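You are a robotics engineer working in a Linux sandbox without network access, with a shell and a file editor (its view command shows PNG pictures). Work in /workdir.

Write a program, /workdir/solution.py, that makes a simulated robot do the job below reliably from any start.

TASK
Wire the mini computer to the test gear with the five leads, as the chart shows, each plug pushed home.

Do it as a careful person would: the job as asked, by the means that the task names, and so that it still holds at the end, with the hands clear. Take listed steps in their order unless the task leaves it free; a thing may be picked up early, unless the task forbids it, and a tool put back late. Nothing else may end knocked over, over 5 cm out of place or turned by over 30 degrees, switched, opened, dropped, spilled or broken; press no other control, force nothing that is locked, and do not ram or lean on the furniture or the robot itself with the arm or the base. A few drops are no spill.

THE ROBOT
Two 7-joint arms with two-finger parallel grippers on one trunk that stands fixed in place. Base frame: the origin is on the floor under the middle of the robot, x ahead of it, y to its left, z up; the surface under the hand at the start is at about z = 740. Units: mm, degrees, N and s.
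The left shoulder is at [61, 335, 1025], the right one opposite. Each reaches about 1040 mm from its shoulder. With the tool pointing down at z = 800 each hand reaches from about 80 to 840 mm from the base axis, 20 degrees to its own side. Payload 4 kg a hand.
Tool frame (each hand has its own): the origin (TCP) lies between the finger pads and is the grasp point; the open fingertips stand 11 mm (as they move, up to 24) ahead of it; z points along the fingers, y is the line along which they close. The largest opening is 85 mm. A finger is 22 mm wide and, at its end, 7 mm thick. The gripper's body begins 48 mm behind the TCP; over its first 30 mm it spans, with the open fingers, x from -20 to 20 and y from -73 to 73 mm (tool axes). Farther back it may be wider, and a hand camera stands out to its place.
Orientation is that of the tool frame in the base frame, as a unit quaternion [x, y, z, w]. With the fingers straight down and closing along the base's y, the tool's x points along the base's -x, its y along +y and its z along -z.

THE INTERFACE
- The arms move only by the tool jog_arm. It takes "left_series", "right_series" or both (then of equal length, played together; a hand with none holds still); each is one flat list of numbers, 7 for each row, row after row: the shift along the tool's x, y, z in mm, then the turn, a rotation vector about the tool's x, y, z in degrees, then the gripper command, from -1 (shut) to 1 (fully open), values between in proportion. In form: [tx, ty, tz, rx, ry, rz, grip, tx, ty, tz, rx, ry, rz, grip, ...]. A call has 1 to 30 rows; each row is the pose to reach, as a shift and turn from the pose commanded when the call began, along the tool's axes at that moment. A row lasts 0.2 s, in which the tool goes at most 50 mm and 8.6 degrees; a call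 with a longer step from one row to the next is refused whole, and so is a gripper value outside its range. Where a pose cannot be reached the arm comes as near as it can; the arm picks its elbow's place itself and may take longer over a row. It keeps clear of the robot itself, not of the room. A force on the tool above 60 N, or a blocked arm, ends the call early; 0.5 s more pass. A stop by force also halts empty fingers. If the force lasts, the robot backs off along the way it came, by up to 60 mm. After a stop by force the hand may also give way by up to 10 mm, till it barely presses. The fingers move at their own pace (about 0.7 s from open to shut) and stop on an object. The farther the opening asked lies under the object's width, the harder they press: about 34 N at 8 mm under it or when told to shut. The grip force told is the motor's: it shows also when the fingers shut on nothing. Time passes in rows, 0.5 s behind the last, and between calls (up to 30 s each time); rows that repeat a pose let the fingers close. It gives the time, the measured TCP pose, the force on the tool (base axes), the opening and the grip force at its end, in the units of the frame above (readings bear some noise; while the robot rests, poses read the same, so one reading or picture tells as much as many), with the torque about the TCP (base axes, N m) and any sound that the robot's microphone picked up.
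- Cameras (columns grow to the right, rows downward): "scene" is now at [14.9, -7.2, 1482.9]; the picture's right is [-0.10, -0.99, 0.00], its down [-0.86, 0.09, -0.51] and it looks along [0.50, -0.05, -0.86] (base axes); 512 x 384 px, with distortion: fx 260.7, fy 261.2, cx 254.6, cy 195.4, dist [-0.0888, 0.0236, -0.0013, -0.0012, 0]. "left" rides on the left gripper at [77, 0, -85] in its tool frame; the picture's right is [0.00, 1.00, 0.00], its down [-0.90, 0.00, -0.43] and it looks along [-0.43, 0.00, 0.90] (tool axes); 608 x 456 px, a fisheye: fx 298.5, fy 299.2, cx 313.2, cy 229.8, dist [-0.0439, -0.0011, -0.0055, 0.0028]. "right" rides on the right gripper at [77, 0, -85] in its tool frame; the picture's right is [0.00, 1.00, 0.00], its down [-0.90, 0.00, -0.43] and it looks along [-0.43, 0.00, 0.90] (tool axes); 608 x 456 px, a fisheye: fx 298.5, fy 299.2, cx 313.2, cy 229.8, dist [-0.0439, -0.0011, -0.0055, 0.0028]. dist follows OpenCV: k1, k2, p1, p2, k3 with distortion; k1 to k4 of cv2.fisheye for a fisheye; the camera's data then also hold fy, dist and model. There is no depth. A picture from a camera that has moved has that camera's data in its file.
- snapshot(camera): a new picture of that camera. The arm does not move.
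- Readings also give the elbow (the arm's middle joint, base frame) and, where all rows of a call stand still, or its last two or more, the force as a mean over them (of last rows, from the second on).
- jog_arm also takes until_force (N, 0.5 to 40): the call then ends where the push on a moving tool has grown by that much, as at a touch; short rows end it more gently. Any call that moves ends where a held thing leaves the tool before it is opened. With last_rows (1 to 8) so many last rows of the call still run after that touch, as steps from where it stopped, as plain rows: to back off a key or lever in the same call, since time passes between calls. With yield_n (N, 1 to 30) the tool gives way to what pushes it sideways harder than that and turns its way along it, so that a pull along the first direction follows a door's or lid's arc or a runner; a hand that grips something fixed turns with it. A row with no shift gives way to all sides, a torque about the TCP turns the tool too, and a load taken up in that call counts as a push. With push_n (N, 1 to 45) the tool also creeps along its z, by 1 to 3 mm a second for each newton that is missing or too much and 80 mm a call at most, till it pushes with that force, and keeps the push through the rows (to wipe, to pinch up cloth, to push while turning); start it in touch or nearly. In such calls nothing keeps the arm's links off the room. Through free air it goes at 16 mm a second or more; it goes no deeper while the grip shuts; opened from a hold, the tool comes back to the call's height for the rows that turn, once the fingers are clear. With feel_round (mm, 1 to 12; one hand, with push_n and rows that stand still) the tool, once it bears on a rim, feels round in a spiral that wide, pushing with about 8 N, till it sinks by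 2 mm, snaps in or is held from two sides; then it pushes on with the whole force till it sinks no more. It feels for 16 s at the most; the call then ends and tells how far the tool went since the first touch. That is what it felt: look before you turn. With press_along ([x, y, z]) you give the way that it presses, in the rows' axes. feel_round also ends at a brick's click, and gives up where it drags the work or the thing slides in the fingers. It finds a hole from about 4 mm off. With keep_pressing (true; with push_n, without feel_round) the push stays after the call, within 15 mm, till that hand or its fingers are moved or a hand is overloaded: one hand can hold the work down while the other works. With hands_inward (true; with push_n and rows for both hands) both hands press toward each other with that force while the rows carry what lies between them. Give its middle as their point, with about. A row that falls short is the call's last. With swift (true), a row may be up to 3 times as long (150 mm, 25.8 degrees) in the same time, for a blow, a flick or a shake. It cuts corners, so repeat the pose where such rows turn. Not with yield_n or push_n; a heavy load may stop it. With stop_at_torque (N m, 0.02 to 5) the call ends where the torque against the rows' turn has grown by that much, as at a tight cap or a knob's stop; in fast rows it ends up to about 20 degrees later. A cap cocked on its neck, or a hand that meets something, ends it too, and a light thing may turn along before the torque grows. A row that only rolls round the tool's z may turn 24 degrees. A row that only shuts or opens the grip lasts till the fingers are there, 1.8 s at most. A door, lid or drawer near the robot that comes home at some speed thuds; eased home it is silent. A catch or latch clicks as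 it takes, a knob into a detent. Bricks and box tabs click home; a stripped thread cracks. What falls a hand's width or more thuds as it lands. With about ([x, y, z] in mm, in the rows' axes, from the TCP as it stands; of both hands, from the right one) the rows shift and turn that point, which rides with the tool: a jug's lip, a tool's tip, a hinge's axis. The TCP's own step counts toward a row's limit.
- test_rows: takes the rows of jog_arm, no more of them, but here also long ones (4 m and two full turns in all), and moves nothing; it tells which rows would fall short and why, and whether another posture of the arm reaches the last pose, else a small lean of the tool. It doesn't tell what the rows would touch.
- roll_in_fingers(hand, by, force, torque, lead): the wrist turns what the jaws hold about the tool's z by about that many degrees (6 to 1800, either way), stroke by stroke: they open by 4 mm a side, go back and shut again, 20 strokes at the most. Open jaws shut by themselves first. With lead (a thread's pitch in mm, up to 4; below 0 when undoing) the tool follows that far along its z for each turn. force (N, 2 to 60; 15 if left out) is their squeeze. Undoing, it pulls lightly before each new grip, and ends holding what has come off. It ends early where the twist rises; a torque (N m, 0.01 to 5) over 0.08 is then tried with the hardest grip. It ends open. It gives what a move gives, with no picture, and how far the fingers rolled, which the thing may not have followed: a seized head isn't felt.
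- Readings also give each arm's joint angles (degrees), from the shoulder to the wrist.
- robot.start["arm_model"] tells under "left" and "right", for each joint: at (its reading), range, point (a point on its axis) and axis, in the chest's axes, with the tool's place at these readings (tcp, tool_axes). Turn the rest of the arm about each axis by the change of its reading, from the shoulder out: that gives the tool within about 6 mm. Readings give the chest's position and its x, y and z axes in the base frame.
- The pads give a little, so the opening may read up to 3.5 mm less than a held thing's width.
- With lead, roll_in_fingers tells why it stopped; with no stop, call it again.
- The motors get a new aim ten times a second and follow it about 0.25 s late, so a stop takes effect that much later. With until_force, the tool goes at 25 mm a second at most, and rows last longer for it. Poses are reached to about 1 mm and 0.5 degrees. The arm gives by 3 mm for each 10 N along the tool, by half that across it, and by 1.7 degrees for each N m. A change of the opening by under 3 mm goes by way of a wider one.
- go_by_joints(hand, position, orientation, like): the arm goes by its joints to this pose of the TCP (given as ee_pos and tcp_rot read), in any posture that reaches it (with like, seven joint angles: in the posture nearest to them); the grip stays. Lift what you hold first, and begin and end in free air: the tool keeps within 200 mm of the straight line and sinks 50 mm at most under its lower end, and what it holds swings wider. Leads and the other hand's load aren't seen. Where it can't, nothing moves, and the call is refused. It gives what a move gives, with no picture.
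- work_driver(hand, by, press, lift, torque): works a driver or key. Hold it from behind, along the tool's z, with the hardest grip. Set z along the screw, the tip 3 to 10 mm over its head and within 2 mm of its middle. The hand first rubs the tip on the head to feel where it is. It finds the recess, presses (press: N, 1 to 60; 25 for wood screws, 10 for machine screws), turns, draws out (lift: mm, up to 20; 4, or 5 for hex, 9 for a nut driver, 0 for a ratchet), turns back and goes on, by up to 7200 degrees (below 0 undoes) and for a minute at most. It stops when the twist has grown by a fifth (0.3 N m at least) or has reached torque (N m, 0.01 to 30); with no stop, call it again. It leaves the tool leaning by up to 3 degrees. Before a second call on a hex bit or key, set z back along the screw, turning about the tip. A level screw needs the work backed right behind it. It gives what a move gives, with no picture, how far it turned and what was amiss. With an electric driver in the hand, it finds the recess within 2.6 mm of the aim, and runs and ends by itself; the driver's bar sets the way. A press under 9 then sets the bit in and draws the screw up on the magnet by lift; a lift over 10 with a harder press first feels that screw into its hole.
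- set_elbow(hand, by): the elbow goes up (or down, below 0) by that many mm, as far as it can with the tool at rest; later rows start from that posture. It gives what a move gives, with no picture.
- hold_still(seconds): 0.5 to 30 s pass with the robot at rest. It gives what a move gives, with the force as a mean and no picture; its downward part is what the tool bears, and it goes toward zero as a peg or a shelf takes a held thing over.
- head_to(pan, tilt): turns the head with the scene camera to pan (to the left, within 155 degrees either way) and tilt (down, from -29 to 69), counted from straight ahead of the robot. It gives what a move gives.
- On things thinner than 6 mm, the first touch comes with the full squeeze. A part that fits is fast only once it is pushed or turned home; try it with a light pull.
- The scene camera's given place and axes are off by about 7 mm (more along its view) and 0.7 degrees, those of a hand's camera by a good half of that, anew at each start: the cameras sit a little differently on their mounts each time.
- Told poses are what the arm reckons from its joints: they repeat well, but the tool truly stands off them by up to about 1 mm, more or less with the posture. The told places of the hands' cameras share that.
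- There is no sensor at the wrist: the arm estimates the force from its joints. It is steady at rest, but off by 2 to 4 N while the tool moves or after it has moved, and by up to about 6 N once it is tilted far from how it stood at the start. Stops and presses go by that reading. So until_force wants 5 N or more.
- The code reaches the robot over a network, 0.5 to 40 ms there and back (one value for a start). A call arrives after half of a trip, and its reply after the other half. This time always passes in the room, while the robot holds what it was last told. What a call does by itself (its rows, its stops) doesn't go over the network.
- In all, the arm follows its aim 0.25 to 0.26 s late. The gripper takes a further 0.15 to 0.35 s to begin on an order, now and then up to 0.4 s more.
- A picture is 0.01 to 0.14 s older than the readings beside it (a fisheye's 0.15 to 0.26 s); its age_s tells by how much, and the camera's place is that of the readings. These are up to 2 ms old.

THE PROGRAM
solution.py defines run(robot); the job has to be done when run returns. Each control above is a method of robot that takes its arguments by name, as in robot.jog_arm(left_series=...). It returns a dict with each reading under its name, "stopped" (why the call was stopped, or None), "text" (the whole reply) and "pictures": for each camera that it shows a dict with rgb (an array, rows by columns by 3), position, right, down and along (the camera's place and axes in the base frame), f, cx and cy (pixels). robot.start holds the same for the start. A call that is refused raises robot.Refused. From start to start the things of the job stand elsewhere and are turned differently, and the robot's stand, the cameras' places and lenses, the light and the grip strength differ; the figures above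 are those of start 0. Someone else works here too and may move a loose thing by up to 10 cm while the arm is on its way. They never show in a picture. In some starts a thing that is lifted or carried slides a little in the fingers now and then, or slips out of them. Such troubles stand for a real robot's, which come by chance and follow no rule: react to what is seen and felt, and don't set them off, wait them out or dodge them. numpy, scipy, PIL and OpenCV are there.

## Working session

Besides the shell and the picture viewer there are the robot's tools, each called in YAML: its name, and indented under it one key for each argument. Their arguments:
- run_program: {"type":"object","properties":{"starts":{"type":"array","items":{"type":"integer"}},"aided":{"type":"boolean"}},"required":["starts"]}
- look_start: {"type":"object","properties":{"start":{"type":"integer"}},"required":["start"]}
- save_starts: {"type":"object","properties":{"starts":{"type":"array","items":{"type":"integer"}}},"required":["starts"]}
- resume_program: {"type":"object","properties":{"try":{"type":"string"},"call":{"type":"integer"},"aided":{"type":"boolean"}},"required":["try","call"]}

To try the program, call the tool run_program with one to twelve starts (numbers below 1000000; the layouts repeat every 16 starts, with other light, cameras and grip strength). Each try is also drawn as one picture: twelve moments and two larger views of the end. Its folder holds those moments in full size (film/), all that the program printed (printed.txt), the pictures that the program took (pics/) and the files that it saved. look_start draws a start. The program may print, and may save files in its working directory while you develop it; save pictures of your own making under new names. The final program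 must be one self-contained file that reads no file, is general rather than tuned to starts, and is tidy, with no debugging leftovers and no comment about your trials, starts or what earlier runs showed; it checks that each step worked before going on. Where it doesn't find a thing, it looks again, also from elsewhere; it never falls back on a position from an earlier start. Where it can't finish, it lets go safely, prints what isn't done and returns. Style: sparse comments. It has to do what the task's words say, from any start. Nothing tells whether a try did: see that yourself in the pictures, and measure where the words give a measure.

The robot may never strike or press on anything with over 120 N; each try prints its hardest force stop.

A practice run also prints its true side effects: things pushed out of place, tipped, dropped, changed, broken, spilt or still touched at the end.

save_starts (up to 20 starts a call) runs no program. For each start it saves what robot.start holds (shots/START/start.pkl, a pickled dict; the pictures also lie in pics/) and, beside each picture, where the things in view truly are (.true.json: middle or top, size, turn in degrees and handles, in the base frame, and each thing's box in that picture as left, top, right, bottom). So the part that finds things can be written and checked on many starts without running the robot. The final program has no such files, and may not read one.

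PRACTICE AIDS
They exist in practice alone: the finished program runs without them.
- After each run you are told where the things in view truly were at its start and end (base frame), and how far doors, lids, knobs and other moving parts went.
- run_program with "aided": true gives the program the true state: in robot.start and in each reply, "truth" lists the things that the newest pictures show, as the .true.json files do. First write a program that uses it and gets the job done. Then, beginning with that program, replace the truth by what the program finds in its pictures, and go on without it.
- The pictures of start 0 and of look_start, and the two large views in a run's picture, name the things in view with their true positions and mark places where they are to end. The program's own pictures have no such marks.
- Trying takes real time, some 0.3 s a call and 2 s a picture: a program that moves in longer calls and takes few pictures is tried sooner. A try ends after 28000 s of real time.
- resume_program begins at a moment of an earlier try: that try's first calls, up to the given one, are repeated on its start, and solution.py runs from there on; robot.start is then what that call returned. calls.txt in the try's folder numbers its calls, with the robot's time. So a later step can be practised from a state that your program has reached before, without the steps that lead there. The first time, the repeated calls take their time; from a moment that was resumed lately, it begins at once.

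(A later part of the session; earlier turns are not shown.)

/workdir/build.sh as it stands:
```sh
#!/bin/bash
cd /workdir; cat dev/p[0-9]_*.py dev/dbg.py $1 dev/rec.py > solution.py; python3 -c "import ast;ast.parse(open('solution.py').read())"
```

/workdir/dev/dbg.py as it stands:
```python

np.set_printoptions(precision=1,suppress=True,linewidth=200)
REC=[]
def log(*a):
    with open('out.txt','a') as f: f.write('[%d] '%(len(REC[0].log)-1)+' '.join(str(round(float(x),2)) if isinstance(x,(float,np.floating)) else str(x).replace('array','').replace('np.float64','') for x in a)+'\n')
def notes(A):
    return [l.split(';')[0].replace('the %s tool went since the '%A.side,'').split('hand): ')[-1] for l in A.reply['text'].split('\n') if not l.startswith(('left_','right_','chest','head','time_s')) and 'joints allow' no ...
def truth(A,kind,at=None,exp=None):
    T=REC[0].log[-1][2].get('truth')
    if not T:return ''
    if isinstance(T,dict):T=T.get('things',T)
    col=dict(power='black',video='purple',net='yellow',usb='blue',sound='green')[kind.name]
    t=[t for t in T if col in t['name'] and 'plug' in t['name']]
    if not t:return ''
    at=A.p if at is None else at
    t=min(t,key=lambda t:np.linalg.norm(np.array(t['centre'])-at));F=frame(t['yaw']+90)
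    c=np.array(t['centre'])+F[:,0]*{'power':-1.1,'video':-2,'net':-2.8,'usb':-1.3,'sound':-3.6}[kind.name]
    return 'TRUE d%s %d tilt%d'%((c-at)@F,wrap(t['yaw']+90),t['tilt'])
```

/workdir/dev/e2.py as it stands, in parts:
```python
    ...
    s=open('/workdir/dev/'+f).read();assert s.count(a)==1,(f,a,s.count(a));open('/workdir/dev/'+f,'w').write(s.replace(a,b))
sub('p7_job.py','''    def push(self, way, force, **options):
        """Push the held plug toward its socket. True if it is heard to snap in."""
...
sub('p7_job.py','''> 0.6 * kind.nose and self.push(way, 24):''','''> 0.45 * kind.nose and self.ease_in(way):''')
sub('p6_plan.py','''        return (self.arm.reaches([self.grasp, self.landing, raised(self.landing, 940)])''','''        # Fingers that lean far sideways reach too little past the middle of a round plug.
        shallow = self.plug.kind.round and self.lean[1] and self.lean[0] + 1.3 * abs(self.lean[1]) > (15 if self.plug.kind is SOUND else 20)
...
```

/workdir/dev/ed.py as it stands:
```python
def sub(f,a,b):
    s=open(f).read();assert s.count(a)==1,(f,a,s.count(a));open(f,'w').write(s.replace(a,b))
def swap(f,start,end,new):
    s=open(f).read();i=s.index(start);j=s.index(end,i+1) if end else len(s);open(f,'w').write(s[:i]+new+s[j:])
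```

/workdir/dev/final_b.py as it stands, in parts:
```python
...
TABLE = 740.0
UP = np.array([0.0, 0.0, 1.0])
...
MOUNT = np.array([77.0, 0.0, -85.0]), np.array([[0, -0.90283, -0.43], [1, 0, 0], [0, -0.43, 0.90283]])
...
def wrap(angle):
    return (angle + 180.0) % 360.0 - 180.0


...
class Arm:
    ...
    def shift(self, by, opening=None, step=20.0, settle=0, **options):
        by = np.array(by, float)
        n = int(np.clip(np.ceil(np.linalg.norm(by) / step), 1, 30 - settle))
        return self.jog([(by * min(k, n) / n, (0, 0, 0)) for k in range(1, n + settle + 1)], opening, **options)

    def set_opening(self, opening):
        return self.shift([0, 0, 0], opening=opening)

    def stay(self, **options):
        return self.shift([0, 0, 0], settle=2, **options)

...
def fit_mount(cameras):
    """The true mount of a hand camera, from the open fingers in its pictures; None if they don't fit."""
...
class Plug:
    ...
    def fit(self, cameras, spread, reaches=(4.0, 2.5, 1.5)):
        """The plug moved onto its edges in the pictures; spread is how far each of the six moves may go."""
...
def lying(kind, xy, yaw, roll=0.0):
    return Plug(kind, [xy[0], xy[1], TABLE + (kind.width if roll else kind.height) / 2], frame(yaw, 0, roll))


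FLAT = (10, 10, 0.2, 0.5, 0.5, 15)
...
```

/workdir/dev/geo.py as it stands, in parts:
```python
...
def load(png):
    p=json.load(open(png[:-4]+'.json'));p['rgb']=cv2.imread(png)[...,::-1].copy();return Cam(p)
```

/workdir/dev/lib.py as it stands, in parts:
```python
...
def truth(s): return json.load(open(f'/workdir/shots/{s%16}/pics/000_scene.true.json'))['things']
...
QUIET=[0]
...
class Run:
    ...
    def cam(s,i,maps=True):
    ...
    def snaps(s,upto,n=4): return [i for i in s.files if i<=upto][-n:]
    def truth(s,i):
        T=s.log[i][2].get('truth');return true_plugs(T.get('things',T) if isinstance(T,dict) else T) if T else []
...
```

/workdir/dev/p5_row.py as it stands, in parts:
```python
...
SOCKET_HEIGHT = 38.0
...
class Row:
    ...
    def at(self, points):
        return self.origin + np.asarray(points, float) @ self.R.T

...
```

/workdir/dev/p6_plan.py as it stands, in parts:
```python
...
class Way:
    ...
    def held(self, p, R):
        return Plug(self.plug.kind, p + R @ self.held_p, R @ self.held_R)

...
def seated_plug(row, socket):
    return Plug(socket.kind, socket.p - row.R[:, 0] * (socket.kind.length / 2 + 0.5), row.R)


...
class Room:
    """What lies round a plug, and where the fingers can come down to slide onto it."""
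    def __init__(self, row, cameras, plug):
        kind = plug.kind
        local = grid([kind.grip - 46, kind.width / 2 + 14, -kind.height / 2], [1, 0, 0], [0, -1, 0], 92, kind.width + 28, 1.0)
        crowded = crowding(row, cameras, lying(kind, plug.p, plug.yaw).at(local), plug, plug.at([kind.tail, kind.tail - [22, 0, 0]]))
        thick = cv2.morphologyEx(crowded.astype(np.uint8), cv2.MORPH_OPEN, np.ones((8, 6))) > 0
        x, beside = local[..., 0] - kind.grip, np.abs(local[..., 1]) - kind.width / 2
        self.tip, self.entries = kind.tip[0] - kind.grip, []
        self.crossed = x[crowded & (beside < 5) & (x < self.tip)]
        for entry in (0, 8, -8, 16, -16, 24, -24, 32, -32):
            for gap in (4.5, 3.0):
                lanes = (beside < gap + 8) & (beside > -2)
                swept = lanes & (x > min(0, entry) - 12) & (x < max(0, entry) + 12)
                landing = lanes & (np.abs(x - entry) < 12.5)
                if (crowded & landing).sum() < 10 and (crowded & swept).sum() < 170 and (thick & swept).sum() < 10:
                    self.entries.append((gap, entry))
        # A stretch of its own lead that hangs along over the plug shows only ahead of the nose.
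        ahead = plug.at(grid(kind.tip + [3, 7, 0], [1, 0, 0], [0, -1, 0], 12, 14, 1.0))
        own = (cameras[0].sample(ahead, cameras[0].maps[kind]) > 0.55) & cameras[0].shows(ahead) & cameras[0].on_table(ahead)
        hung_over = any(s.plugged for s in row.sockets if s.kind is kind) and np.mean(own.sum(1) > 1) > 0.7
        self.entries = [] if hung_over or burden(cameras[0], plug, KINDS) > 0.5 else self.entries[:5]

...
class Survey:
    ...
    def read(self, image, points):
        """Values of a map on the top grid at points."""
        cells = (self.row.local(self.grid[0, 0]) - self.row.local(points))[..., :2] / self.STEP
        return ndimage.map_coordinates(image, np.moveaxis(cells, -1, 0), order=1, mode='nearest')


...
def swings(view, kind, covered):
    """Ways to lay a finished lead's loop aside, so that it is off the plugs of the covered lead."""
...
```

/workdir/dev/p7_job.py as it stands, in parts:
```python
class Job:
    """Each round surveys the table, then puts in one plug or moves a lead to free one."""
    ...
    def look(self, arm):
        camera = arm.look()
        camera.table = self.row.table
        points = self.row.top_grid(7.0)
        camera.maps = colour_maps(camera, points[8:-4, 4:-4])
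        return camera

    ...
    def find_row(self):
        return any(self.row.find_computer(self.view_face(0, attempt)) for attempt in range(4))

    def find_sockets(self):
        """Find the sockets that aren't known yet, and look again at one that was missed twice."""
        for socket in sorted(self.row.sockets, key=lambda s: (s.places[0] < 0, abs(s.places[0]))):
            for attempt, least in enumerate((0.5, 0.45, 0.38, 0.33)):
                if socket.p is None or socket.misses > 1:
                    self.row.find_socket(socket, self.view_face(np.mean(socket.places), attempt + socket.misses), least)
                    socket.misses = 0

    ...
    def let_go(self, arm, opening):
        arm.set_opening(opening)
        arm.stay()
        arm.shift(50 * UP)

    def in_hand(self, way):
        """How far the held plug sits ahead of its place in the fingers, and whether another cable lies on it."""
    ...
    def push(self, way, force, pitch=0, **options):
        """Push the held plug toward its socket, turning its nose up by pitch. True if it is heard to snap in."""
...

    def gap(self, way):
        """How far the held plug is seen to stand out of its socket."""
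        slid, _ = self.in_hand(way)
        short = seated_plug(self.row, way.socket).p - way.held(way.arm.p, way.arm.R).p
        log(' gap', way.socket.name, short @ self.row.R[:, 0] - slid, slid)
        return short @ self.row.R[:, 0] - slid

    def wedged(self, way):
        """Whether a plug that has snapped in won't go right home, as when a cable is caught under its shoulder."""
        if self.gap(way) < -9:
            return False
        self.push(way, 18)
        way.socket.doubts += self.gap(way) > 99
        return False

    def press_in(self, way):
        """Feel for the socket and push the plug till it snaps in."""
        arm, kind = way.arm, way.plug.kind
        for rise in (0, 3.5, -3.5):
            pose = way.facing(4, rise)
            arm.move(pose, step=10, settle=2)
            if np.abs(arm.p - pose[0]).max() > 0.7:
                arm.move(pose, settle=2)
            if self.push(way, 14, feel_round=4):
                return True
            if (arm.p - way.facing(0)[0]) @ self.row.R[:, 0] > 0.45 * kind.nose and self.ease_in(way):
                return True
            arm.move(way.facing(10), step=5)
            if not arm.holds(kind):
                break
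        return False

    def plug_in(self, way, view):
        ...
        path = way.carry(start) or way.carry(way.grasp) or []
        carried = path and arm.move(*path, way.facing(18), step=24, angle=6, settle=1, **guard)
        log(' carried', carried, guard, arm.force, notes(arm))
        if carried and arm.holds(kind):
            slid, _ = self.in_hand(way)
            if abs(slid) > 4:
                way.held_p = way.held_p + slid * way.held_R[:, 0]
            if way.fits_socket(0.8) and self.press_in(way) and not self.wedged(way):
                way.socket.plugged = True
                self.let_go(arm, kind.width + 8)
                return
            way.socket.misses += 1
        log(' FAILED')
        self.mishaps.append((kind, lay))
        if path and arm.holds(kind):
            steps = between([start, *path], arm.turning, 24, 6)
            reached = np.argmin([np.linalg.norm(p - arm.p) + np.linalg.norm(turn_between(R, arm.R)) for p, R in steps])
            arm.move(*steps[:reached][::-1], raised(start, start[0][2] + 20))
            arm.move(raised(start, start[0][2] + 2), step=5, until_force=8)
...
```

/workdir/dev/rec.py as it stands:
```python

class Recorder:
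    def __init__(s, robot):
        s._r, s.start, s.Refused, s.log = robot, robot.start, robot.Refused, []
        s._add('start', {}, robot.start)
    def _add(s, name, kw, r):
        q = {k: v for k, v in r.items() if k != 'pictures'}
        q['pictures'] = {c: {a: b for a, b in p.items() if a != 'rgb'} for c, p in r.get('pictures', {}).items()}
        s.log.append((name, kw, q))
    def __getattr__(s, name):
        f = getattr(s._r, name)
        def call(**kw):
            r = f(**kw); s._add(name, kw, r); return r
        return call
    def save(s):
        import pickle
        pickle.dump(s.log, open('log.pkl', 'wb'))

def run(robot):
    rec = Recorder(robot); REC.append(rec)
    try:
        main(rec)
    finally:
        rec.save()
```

```bash
cd /workdir/dev && python3 - <<'E'
from ed import sub,swap
swap('p7_job.py',"    def gap(self, way):","    def press_in(self, way):",'''    def wedged(self, way):
        """Whether a plug that has snapped in stands off its socket, as on a caught cable; if so it is drawn out again."""
        arm, socket = way.arm, way.socket
        self.push(way, 18)
        slid, _ = self.in_hand(way)
        gap = (seated_plug(self.row, socket).p - way.held(arm.p, arm.R).p) @ self.row.R[:, 0] - slid
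        log(' gap', socket.name, gap, slid)
        if gap < 2 or socket.doubts > 1:
            return False
        socket.doubts, pops = socket.doubts + 1, arm.pops
        arm.shift(-(way.plug.kind.nose + 16) * self.row.R[:, 0], step=5)
        log(' WEDGED', arm.width, notes(arm))
        arm.pops = pops
        return True

''')
E
cat > x_wedge.py <<'E'

_work = Job.work
def work(self):
    self.find_sockets()
    for s in self.row.sockets: s.plugged = s.kind is not VIDEO
    self.swings[POWER] = 2
    self.press_all_home = lambda: None
    _work(self)
Job.work = work
_main = main
def main(robot):
    pics = {side: robot.snapshot(camera=side)['pictures'][side] for side in ('left', 'right')}
    robot.start = dict(robot.start, pictures=pics)
    _main(robot)
E
cat x_wedge.py > x_wedge2.py; cat >> x_wedge2.py <<'E'
_way_out = Room.way_out
N = [0]
def way_out(self, entry):
    N[0] += 1
    return _way_out(self, entry) * (N[0] > 1)
Room.way_out = way_out
E
cd /workdir; ./build.sh dev/x_wedge.py
```

```text
(no output)
```

resume_program:
  try: "021_start304"
  call: 343
  aided: true

```text
start 304: the program crashed; ended at 646 s after 94 calls; force stops 0; side effects: none; picture: runs/026_start304/film.png
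truly, at the start (base frame, mm): black power lead middle [391.0, 178.0, 742.0]; black power plug middle [381.0, 303.0, 745.0], turned 1.0 degrees; black power plug middle [425.0, 304.0, 745.0], turned 1.0 degrees; purple video lead middle [223.0, 74.0, 742.0]; purple video plug middle [261.0, 197.0, 745.0], turned -27.0 degrees; purple video plug middle [300.0, 177.0, 745.0], turned -27.0 degrees; yellow network lead middle [376.0, -27.0, 742.0]; yellow network plug middle [425.0, 96.0, 746.0], turned -38.0 degrees; yellow network plug middle [459.0, 69.0, 746.0], turned -38.0 degrees; blue data lead middle [265.0, -195.0, 742.0]; blue data plug middle [251.0, -68.0, 744.0], turned -4.0 degrees; blue data plug middle [295.0, -70.0, 744.0], turned -4.0 degrees; green sound lead middle [394.0, -329.0, 742.0]; green sound plug middle [425.0, -202.0, 745.0], turned -23.0 degrees; green sound plug middle [466.0, -220.0, 745.0], turned -23.0 degrees; wiring chart middle [690.0, -105.0, 873.0], turned -90.0 degrees
truly, at the end (base frame, mm): black power lead middle [359.0, 186.0, 763.0]; black power plug middle [469.0, 293.0, 778.0], turned -90.0 degrees; black power plug middle [469.0, 57.0, 778.0], turned -92.0 degrees; purple video lead middle [225.0, 74.0, 742.0]; purple video plug middle [261.0, 197.0, 745.0], turned -27.0 degrees; purple video plug middle [304.0, 178.0, 745.0], turned -28.0 degrees; yellow network lead middle [351.0, -105.0, 759.0]; yellow network plug middle [473.0, -20.0, 778.0], turned -90.0 degrees; yellow network plug middle [473.0, -169.0, 778.0], turned -90.0 degrees; blue data lead middle [359.0, -177.0, 759.0]; blue data plug middle [469.0, -58.0, 778.0], turned -90.0 degrees; blue data plug middle [469.0, -295.0, 778.0], turned -91.0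 degrees; green sound lead middle [372.0, -245.0, 759.0]; green sound plug middle [472.0, -96.0, 778.0], turned -89.0 degrees; green sound plug middle [473.0, -392.0, 778.0], turned -90.0 degrees; brown mailer left inner wall middle [445.0, -638.0, 741.0], turned to 0.0 degrees (shut 90.0, open 0.0)
truly, parts that move: brown mailer left inner wall turns from 90 (shut) to 0 (open) degrees: 0 at the start, 0 to 0 on the way, 0 at the end
Traceback (most recent call last):
  File "solution.py", line 1668, in run
    main(rec)
    ~~~~^^^^^
  File "solution.py", line 1646, in main
    _main(robot)
    ~~~~~^^^^^^^
  File "solution.py", line 1609, in main
    job.work()
    ~~~~~~~~^^
  File "solution.py", line 1640, in work
    _work(self)
    ~~~~~^^^^^^
  File "solution.py", line 1578, in work
    view = self.survey()
  File "solution.py", line 1178, in survey
    view = Survey(self.row, cameras)
  File "solution.py", line 853, in __init__
    plug = seated_plug(row, socket)
  File "solution.py", line 760, in seated_plug
    return Plug(socket.kind, socket.p - row.R[:, 0] * (socket.kind.length / 2 + 0.5), row.R)
                             ~~~~~~~~~^~~~~~~~~~~~~~~~~~~~~~~~~~~~~~~~~~~~~~~~~~~~~~
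TypeError: unsupported operand type(s) for -: 'NoneType' and 'float'
```

```bash
cd /workdir && d=$(ls -d runs/*_start304 | tail -1); echo $d; grep -E 'tip\?|tipped|shut|PLUG|PULL|push|gap|back |FAILED|landed|WEDGED|close' $d/out.txt | grep -v socket | tr -s ' ' | cut -c1-150 | head -40
```

```text
runs/026_start304
```

```bash
cd /workdir/dev && python3 - <<'E'
for f in ('x_wedge.py','x_wedge2.py'):
    s=open(f).read()
    s=s.replace("    self.find_sockets()\n    for s in self.row.sockets: s.plugged = s.kind is not VIDEO\n","    for s in self.row.sockets:\n        s.plugged = s.kind is not VIDEO\n        s.p = self.row.at([0, s.places[0], SOCKET_HEIGHT])\n")
    s=s.replace("Job.work = work\n","Job.work = work\ndef find_row(self):\n    self.row.origin = np.array([482.0, -20, TABLE])\n    return True\nJob.find_row = find_row\n")
    open(f,'w').write(s)
E
cd /workdir; ./build.sh dev/x_wedge.py
```

```text
(no output)
```

resume_program:
  try: "021_start304"
  call: 343
  aided: true

```text
start 304: the program ran to its end; ended at 675 s after 110 calls; force stops 0; side effects: none; picture: runs/027_start304/film.png
truly, at the start (base frame, mm): black power lead middle [391.0, 178.0, 742.0]; black power plug middle [381.0, 303.0, 745.0], turned 1.0 degrees; black power plug middle [425.0, 304.0, 745.0], turned 1.0 degrees; purple video lead middle [223.0, 74.0, 742.0]; purple video plug middle [261.0, 197.0, 745.0], turned -27.0 degrees; purple video plug middle [300.0, 177.0, 745.0], turned -27.0 degrees; yellow network lead middle [376.0, -27.0, 742.0]; yellow network plug middle [425.0, 96.0, 746.0], turned -38.0 degrees; yellow network plug middle [459.0, 69.0, 746.0], turned -38.0 degrees; blue data lead middle [265.0, -195.0, 742.0];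 blue data plug middle [251.0, -68.0, 744.0], turned -4.0 degrees; blue data plug middle [295.0, -70.0, 744.0], turned -4.0 degrees; green sound lead middle [394.0, -329.0, 742.0]; green sound plug middle [425.0, -202.0, 745.0], turned -23.0 degrees; green sound plug middle [466.0, -220.0, 745.0], turned -23.0 degrees; wiring chart middle [690.0, -105.0, 873.0], turned -90.0 degrees
truly, at the end (base frame, mm): black power lead middle [415.0, 127.0, 781.0]; black power plug middle [469.0, 293.0, 778.0], turned -89.0 degrees; black power plug middle [468.0, 55.0, 777.0], turned -86.0 degrees; purple video lead middle [347.0, 100.0, 761.0]; purple video plug middle [468.0, 175.0, 778.0], turned -90.0 degrees; purple video plug middle [467.0, 20.0, 779.0], turned -94.0 degrees; yellow network lead middle [351.0, -105.0, 759.0]; yellow network plug middle [473.0, -20.0, 778.0], turned -90.0 degrees; yellow network plug middle [473.0, -169.0, 778.0], turned -90.0 degrees; blue data lead middle [359.0, -177.0, 759.0]; blue data plug middle [469.0, -58.0, 778.0], turned -90.0 degrees; blue data plug middle [469.0, -295.0, 778.0], turned -91.0 degrees; green sound lead middle [372.0, -245.0, 759.0]; green sound plug middle [472.0, -96.0, 778.0], turned -89.0 degrees; green sound plug middle [473.0, -392.0, 778.0], turned -90.0 degrees; brown mailer left inner wall middle [445.0, -638.0, 741.0], turned to 0.0 degrees (shut 90.0, open 0.0)
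truly, parts that move: brown mailer left inner wall turns from 90 (shut) to 0 (open) degrees: 0 at the start, 0 to 0 on the way, 0 at the end
All ten plugs are home.
```

```bash
cd /workdir && d=$(ls -d runs/*_start304 | tail -1); echo $d; grep -E 'tip\?|tipped|shut|PLUG|PULL|push|gap|back |FAILED|landed|WEDGED|close' $d/out.txt | grep -v socket | tr -s ' ' | cut -c1-150 | head -40; ./build.sh dev/x_wedge2.py
```

```text
runs/027_start304
[21] PLUG computer VIDEO left [304. 177. 745.] 62
[25] close [303.5 176.7 745.3] 62.82 -0.07 0.72 [(4.5, -16), (3.0, -16)] 7 TRUE d[-0.6 0.2 -0.3] 62 tilt90
[31] shut (10, 0) -16 0.3 [-2.2 0. 21.7]
[36] push 14 0 [6.2 0.5 0.7] [-0.2 -0.7 -2. ] ['first touch: [4.5, 0.3, 0.7]', 'it sank and bears again, or is held from two sides']
[37] push 22 0 [7.4 0.4 1.3] [-18.4 3.6 6.9] []
[38] push 16 6 [ 4.7 0.1 -1.8] [-18.5 2.9 5.6] []
[39] push 16 6 [ 2.9 -0.2 -5.3] [-18.6 2.7 7. ] []
[40] push 16 -9 [ 5.8 -0.1 -0.5] [-14. 1.1 1.5] []
[41] push 16 -9 [9.3 0.1 3.9] [-11.5 0. 2.2] []
[42] push 16 -5 [11.3 0.4 6. ] [-12.8 1.3 2.6] []
[45] push 14 0 [ 6. -0.2 1.3] [-0.2 -1.1 -0.7] ['first touch: [6.1, -0.3, -2.1]', 'it sank and bears again, or is held from two sides']
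[46] push 22 0 [ 7. -0. 1.8] [-20.9 1.6 7.6] []
[47] push 16 6 [ 5.2 -0.1 -1.2] [-18.6 2.1 5.8] []
[48] push 16 6 [ 2.8 -0.2 -4.7] [-18.2 2.9 6.7] []
[49] push 16 -9 [ 6. -0.2 -0.1] [-13.9 1.8 1.1] []
[50] push 16 -9 [ 9.6 -0.2 4.4] [-12.7 0. 1.7] []
[51] push 16 -5 [11.3 -0.1 6.4] [-14.4 1.9 2.6] []
[55] push 14 0 [ 5.9 -0.4 1. ] [-0.7 -0.7 -2. ] ['first touch: [5.9, -0.3, 4.8]', 'it sank and bears again, or is held from two sides']
[56] push 22 0 [ 7. -0.1 1.5] [-20.4 2.4 3.6] []
[57] push 16 6 [ 6.8 -0.3 -1.4] [-16.1 2.9 6.4] ['heard: snap']
[58] push 18 0 [ 6.8 -0.3 -1.4] [-18.3 1.9 6.8] []
[59] gap computer VIDEO -0.66 0.98
[70] PLUG test screen VIDEO left [264. 197. 746.] 81
[77] close [263.8 196.4 745.3] 82.76 -0.24 0.86 [(4.5, 0), (3.0, 0)] 0 TRUE d[-1.5 0.9 -0.3] 81 tilt90
[82] shut (15, 0) 0 -0.3 [-2.3 0. 23.2]
[88] push 14 0 [ 9.7 -0.3 0.1] [-2.2 -1.5 -1.3] ['first touch: [5.7, 0.0, 0.3]', 'heard: snap', 'it sank and bears again, or is held from two sides']
[89] push 18 0 [10.1 -0.3 0.4] [-17.3 0. 4.1] []
[90] gap test screen VIDEO -1.46 0.78
```

resume_program:
  try: "021_start304"
  call: 343
  aided: true

```text
start 304: the program ran to its end; ended at 641 s after 91 calls; force stops 0; side effects: none; picture: runs/028_start304/film.png
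truly, at the start (base frame, mm): black power lead middle [391.0, 178.0, 742.0]; black power plug middle [381.0, 303.0, 745.0], turned 1.0 degrees; black power plug middle [425.0, 304.0, 745.0], turned 1.0 degrees; purple video lead middle [223.0, 74.0, 742.0]; purple video plug middle [261.0, 197.0, 745.0], turned -27.0 degrees; purple video plug middle [300.0, 177.0, 745.0], turned -27.0 degrees; yellow network lead middle [376.0, -27.0, 742.0]; yellow network plug middle [425.0, 96.0, 746.0], turned -38.0 degrees; yellow network plug middle [459.0, 69.0, 746.0], turned -38.0 degrees; blue data lead middle [265.0, -195.0, 742.0]; blue data plug middle [251.0, -68.0, 744.0], turned -4.0 degrees; blue data plug middle [295.0, -70.0, 744.0], turned -4.0 degrees; green sound lead middle [394.0, -329.0, 742.0]; green sound plug middle [425.0, -202.0, 745.0], turned -23.0 degrees; green sound plug middle [466.0, -220.0, 745.0], turned -23.0 degrees; wiring chart middle [690.0, -105.0, 873.0], turned -90.0 degrees
truly, at the end (base frame, mm): black power lead middle [466.0, 129.0, 786.0]; black power plug middle [469.0, 292.0, 778.0], turned -88.0 degrees; black power plug middle [469.0, 55.0, 778.0], turned -87.0 degrees; purple video lead middle [346.0, 108.0, 761.0]; purple video plug middle [466.0, 178.0, 779.0], turned -98.0 degrees; purple video plug middle [465.0, 21.0, 778.0], turned -97.0 degrees; yellow network lead middle [351.0, -105.0, 759.0]; yellow network plug middle [473.0, -20.0, 778.0], turned -90.0 degrees; yellow network plug middle [473.0, -169.0, 778.0], turned -90.0 degrees; blue data lead middle [359.0, -177.0, 759.0]; blue data plug middle [469.0, -58.0, 778.0], turned -90.0 degrees; blue data plug middle [469.0, -295.0, 778.0], turned -91.0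 degrees; green sound lead middle [372.0, -245.0, 759.0]; green sound plug middle [472.0, -96.0, 778.0], turned -89.0 degrees; green sound plug middle [473.0, -392.0, 778.0], turned -90.0 degrees; brown mailer left inner wall middle [445.0, -638.0, 741.0], turned to 0.0 degrees (shut 90.0, open 0.0)
truly, parts that move: brown mailer left inner wall turns from 90 (shut) to 0 (open) degrees: 0 at the start, 0 to 0 on the way, 0 at the end
All ten plugs are home.
```

```bash
cd /workdir && d=$(ls -d runs/*_start304 | tail -1); echo $d; grep -E 'tip\?|tipped|shut|PLUG|PULL|push|gap|back |FAILED|landed|WEDGED|close' $d/out.txt | grep -v socket | tr -s ' ' | cut -c1-150 | head -50
```

```text
runs/028_start304
[21] PLUG computer VIDEO left [304. 177. 745.] 62
[25] close [303.5 177. 745.4] 63.21 -0.1 0.74 [(4.5, -16), (3.0, -16)] 5 TRUE d[-0.8 0. -0.4] 62 tilt90
[31] shut (10, 0) -16 0.3 [-2. -0. 21.9]
[36] push 14 0 [ 4.8 -0.2 -0.2] [-0.4 -1.5 -1.4] ['first touch: [3.5, -0.2, -0.2]', 'it sank and bears again, or is held from two sides']
[37] push 22 0 [ 6. -0.2 0.2] [-21. 3.1 6.8] []
[38] push 16 6 [ 4.9 -0.5 -3. ] [-17.1 3.1 5.9] ['heard: snap']
[39] push 18 0 [ 4.6 -0.4 -3.2] [-17. 4. 3.9] []
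[40] gap computer VIDEO 0.66 1.4
[51] PLUG test screen VIDEO left [263. 196. 746.] 75
[58] close [262.2 196.4 745.3] 77.25 -0.24 0.86 [(4.5, 0), (3.0, 0)] 0 TRUE d[-1.5 0.4 -0.3] 75 tilt90
[63] shut (15, 0) 0 -0.3 [-1.8 0. 22.7]
[68] push 14 0 [7.5 0.2 0.5] [ 0.5 0.1 -0.6] ['first touch: [3.9, 0.5, 0.5]', 'it sank and bears again, or is held from two sides']
[69] push 22 0 [9.1 0.5 0.8] [-21.5 3.3 9.4] ['heard: snap']
[70] push 18 0 [9. 0.5 0.7] [-17.6 2.1 6.8] []
[71] gap test screen VIDEO 0.02 0.31
```

```bash
cd /workdir/dev && python3 - <<'E'
from ed import sub,swap
sub('p6_plan.py',"x[crowded & (beside < 5) & (x < self.tip)]","x[crowded & (beside < 9) & (x < self.tip)]")
swap('p7_job.py',"    def wedged(self, way):","    def press_in(self, way):",'''    def wedged(self, way):
        """Let go of a plug that has snapped in. If it stands out askew, as on a caught cable, draw it out again."""
        arm, socket, kind = way.arm, way.socket, way.plug.kind
        self.push(way, 18)
        arm.set_opening(kind.width + 8)
        arm.stay()
        home = seated_plug(self.row, socket)
        seen = home.fit([self.look(arm)], (4, 3, 0.3, 0.5, 0.5, 6))
        gap, skew = (home.p - seen.p) @ self.row.R[:, 0], abs(wrap(seen.yaw - home.yaw))
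        log(' gap', socket.name, gap, wrap(seen.yaw - home.yaw), seen.score, truth(arm, kind, home.p))
        if gap + 0.4 * skew < 99 or seen.score < 0.45 or socket.doubts > 1:
            return False
        socket.doubts, pops = socket.doubts + 1, arm.pops
        arm.set_opening(0)
        arm.stay()
        arm.shift(-(kind.nose + 16) * self.row.R[:, 0], step=5)
        log(' WEDGED', arm.width, notes(arm))
        arm.pops = pops
        return True

''')
sub('p7_job.py',"""                way.socket.plugged = True
                self.let_go(arm, kind.width + 8)
""","""                way.socket.plugged = True
                arm.shift(50 * UP)
""")
E
cat > t53.py <<'E'
from lib import *
QUIET[0]=1
for name in ('027_start304','028_start304'):
    d='/workdir/runs/'+name
    r=Run.__new__(Run);r.dir=d;r.log=pickle.load(open(d+'/log.pkl','rb'))
    files=sorted((f for f in glob.glob(d+'/pics/*.png') if not os.path.basename(f).startswith('000')),key=lambda f:int(os.path.basename(f).split('_')[0]))
    calls=[i for i,l in enumerate(r.log) if l[0]=='snapshot'];print(len(files),len(calls))
    r.files=dict(zip(calls,files[-len(calls):]));r.row=Row(482,-20)
    r.log[0][2]['pictures']={'left':r.log[1][2]['pictures']['left'],'right':r.log[2][2]['pictures']['right']}
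    for s in r.row.sockets:s.p=r.row.at([0,s.places[0],38]);s.plugged=s.kind is not VIDEO
    r.mount={'left':MOUNT};cs=[i for i in calls if r.log[i][1]['camera']=='left'][1:3];r.mount['left']=fit_mount([r.cam(i,False) for i in cs]) or MOUNT
    cams=[r.cam(i) for i in r.snaps(25,2)][::-1]
    plug=lying(VIDEO,(303.5,176.8),63).fit(cams,FLAT);room=Room(r.row,cams,plug)
    print(plug.p,plug.score,room.entries,len(room.crossed),np.percentile(room.crossed,[0,15,50,100]),room.way_out(-16))
E
python3 t53.py; cd /workdir; ./build.sh dev/x_wedge.py
```

```text
33 33
[303.47 176.65 745.34] 0.7150921821594238 [(4.5, -16), (3.0, -16), (3.0, 24), (4.5, -24), (3.0, -24)] 58 [ 3.  5.  7. 12.] 36.0
33 33
[303.52 177.03 745.34] 0.7498985528945923 [(4.5, -16), (3.0, -16), (4.5, 24), (3.0, 24), (4.5, -24)] 55 [ 2.  3.  6. 11.] 38.0
```

```bash
cd /workdir && ls && cat build.sh final.sh && wc -l dev/p*.py && cat dev/x_wedge.py dev/x_wedge2.py
```

```text
build.sh
dev
final.sh
pics
runs
shots
solution.py
start0
view
#!/bin/bash
cd /workdir; cat dev/p[0-9]_*.py dev/dbg.py $1 dev/rec.py > solution.py; python3 -c "import ast;ast.parse(open('solution.py').read())"
#!/bin/bash
# final build: no logging
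cd /workdir; python3 - <<'PY'
import glob,re,ast
s=''.join(open(f).read() for f in sorted(glob.glob('dev/p[0-9]_*.py')))
def sub(a,b):
    global s
    assert s.count(a)==1,(a,s.count(a));s=s.replace(a,b)
sub("""Refused as refusal:
                log('refused', self.side, tilt, self.q, refusal)
""","""Refused:
                continue
""")
sub("ok = arm.move(","arm.move(")
sub("def main(robot):","def run(robot):")
s=re.sub(r'(?m)^ *log\(.*\n','',s)
assert not re.search(r'(?<![\w.])(log|truth|notes)\(',s.replace('# hue: log(red / green) and log(blue','')),'leftover'
t=ast.parse(s)
# unused names
names={n.id for n in ast.walk(t) if isinstance(n,ast.Name) and isinstance(n.ctx,ast.Load)}|{n.attr for n in ast.walk(t) if isinstance(n,ast.Attribute) and isinstance(n.ctx,ast.Load)}
for n in ast.walk(t):
    if isinstance(n,(ast.FunctionDef,ast.ClassDef)) and n.name not in names and n.name not in('run','__init__'):print('unused def',n.name)
    if isinstance(n,ast.Attribute) and isinstance(n.ctx,ast.Store) and n.attr not in names:print('unused attr',n.attr)
    if isinstance(n,ast.alias) and (n.asname or n.name) not in names:print('unused import',n.name)
    if isinstance(n,ast.FunctionDef):
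        ld={m.id for m in ast.walk(n) if isinstance(m,ast.Name) and isinstance(m.ctx,ast.Load)}
        for v in {m.id for m in ast.walk(n) if isinstance(m,ast.Name) and isinstance(m.ctx,ast.Store)}|{a.arg for a in n.args.args}:
            if v not in ld and v not in('_','self'):print('unused var',n.name,v)
for n in t.body:
    if isinstance(n,ast.Assign):
        for m in ast.walk(n.targets[0]):
            if isinstance(m,ast.Name) and m.id not in names:print('unused const',m.id)
open('solution.py','w').write(s);print(len(s.split('\n')),'lines; longest',max(map(len,s.split('\n'))))
PY
  114 dev/p1_core.py
  114 dev/p2_arm.py
   62 dev/p3_calib.py
  233 dev/p4_plug.py
  129 dev/p5_row.py
  427 dev/p6_plan.py
  540 dev/p7_job.py
    7 dev/pv.py
 1626 total

_work = Job.work
def work(self):
    for s in self.row.sockets:
        s.plugged = s.kind is not VIDEO
        s.p = self.row.at([0, s.places[0], SOCKET_HEIGHT])
    self.swings[POWER] = 2
    self.press_all_home = lambda: None
    _work(self)
Job.work = work
def find_row(self):
    self.row.origin = np.array([482.0, -20, TABLE])
    return True
Job.find_row = find_row
_main = main
def main(robot):
    pics = {side: robot.snapshot(camera=side)['pictures'][side] for side in ('left', 'right')}
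    robot.start = dict(robot.start, pictures=pics)
    _main(robot)

_work = Job.work
def work(self):
    for s in self.row.sockets:
        s.plugged = s.kind is not VIDEO
        s.p = self.row.at([0, s.places[0], SOCKET_HEIGHT])
    self.swings[POWER] = 2
    self.press_all_home = lambda: None
    _work(self)
Job.work = work
def find_row(self):
    self.row.origin = np.array([482.0, -20, TABLE])
    return True
Job.find_row = find_row
_main = main
def main(robot):
    pics = {side: robot.snapshot(camera=side)['pictures'][side] for side in ('left', 'right')}
    robot.start = dict(robot.start, pictures=pics)
    _main(robot)
_way_out = Room.way_out
N = [0]
def way_out(self, entry):
    N[0] += 1
    return _way_out(self, entry) * (N[0] > 1)
Room.way_out = way_out
```

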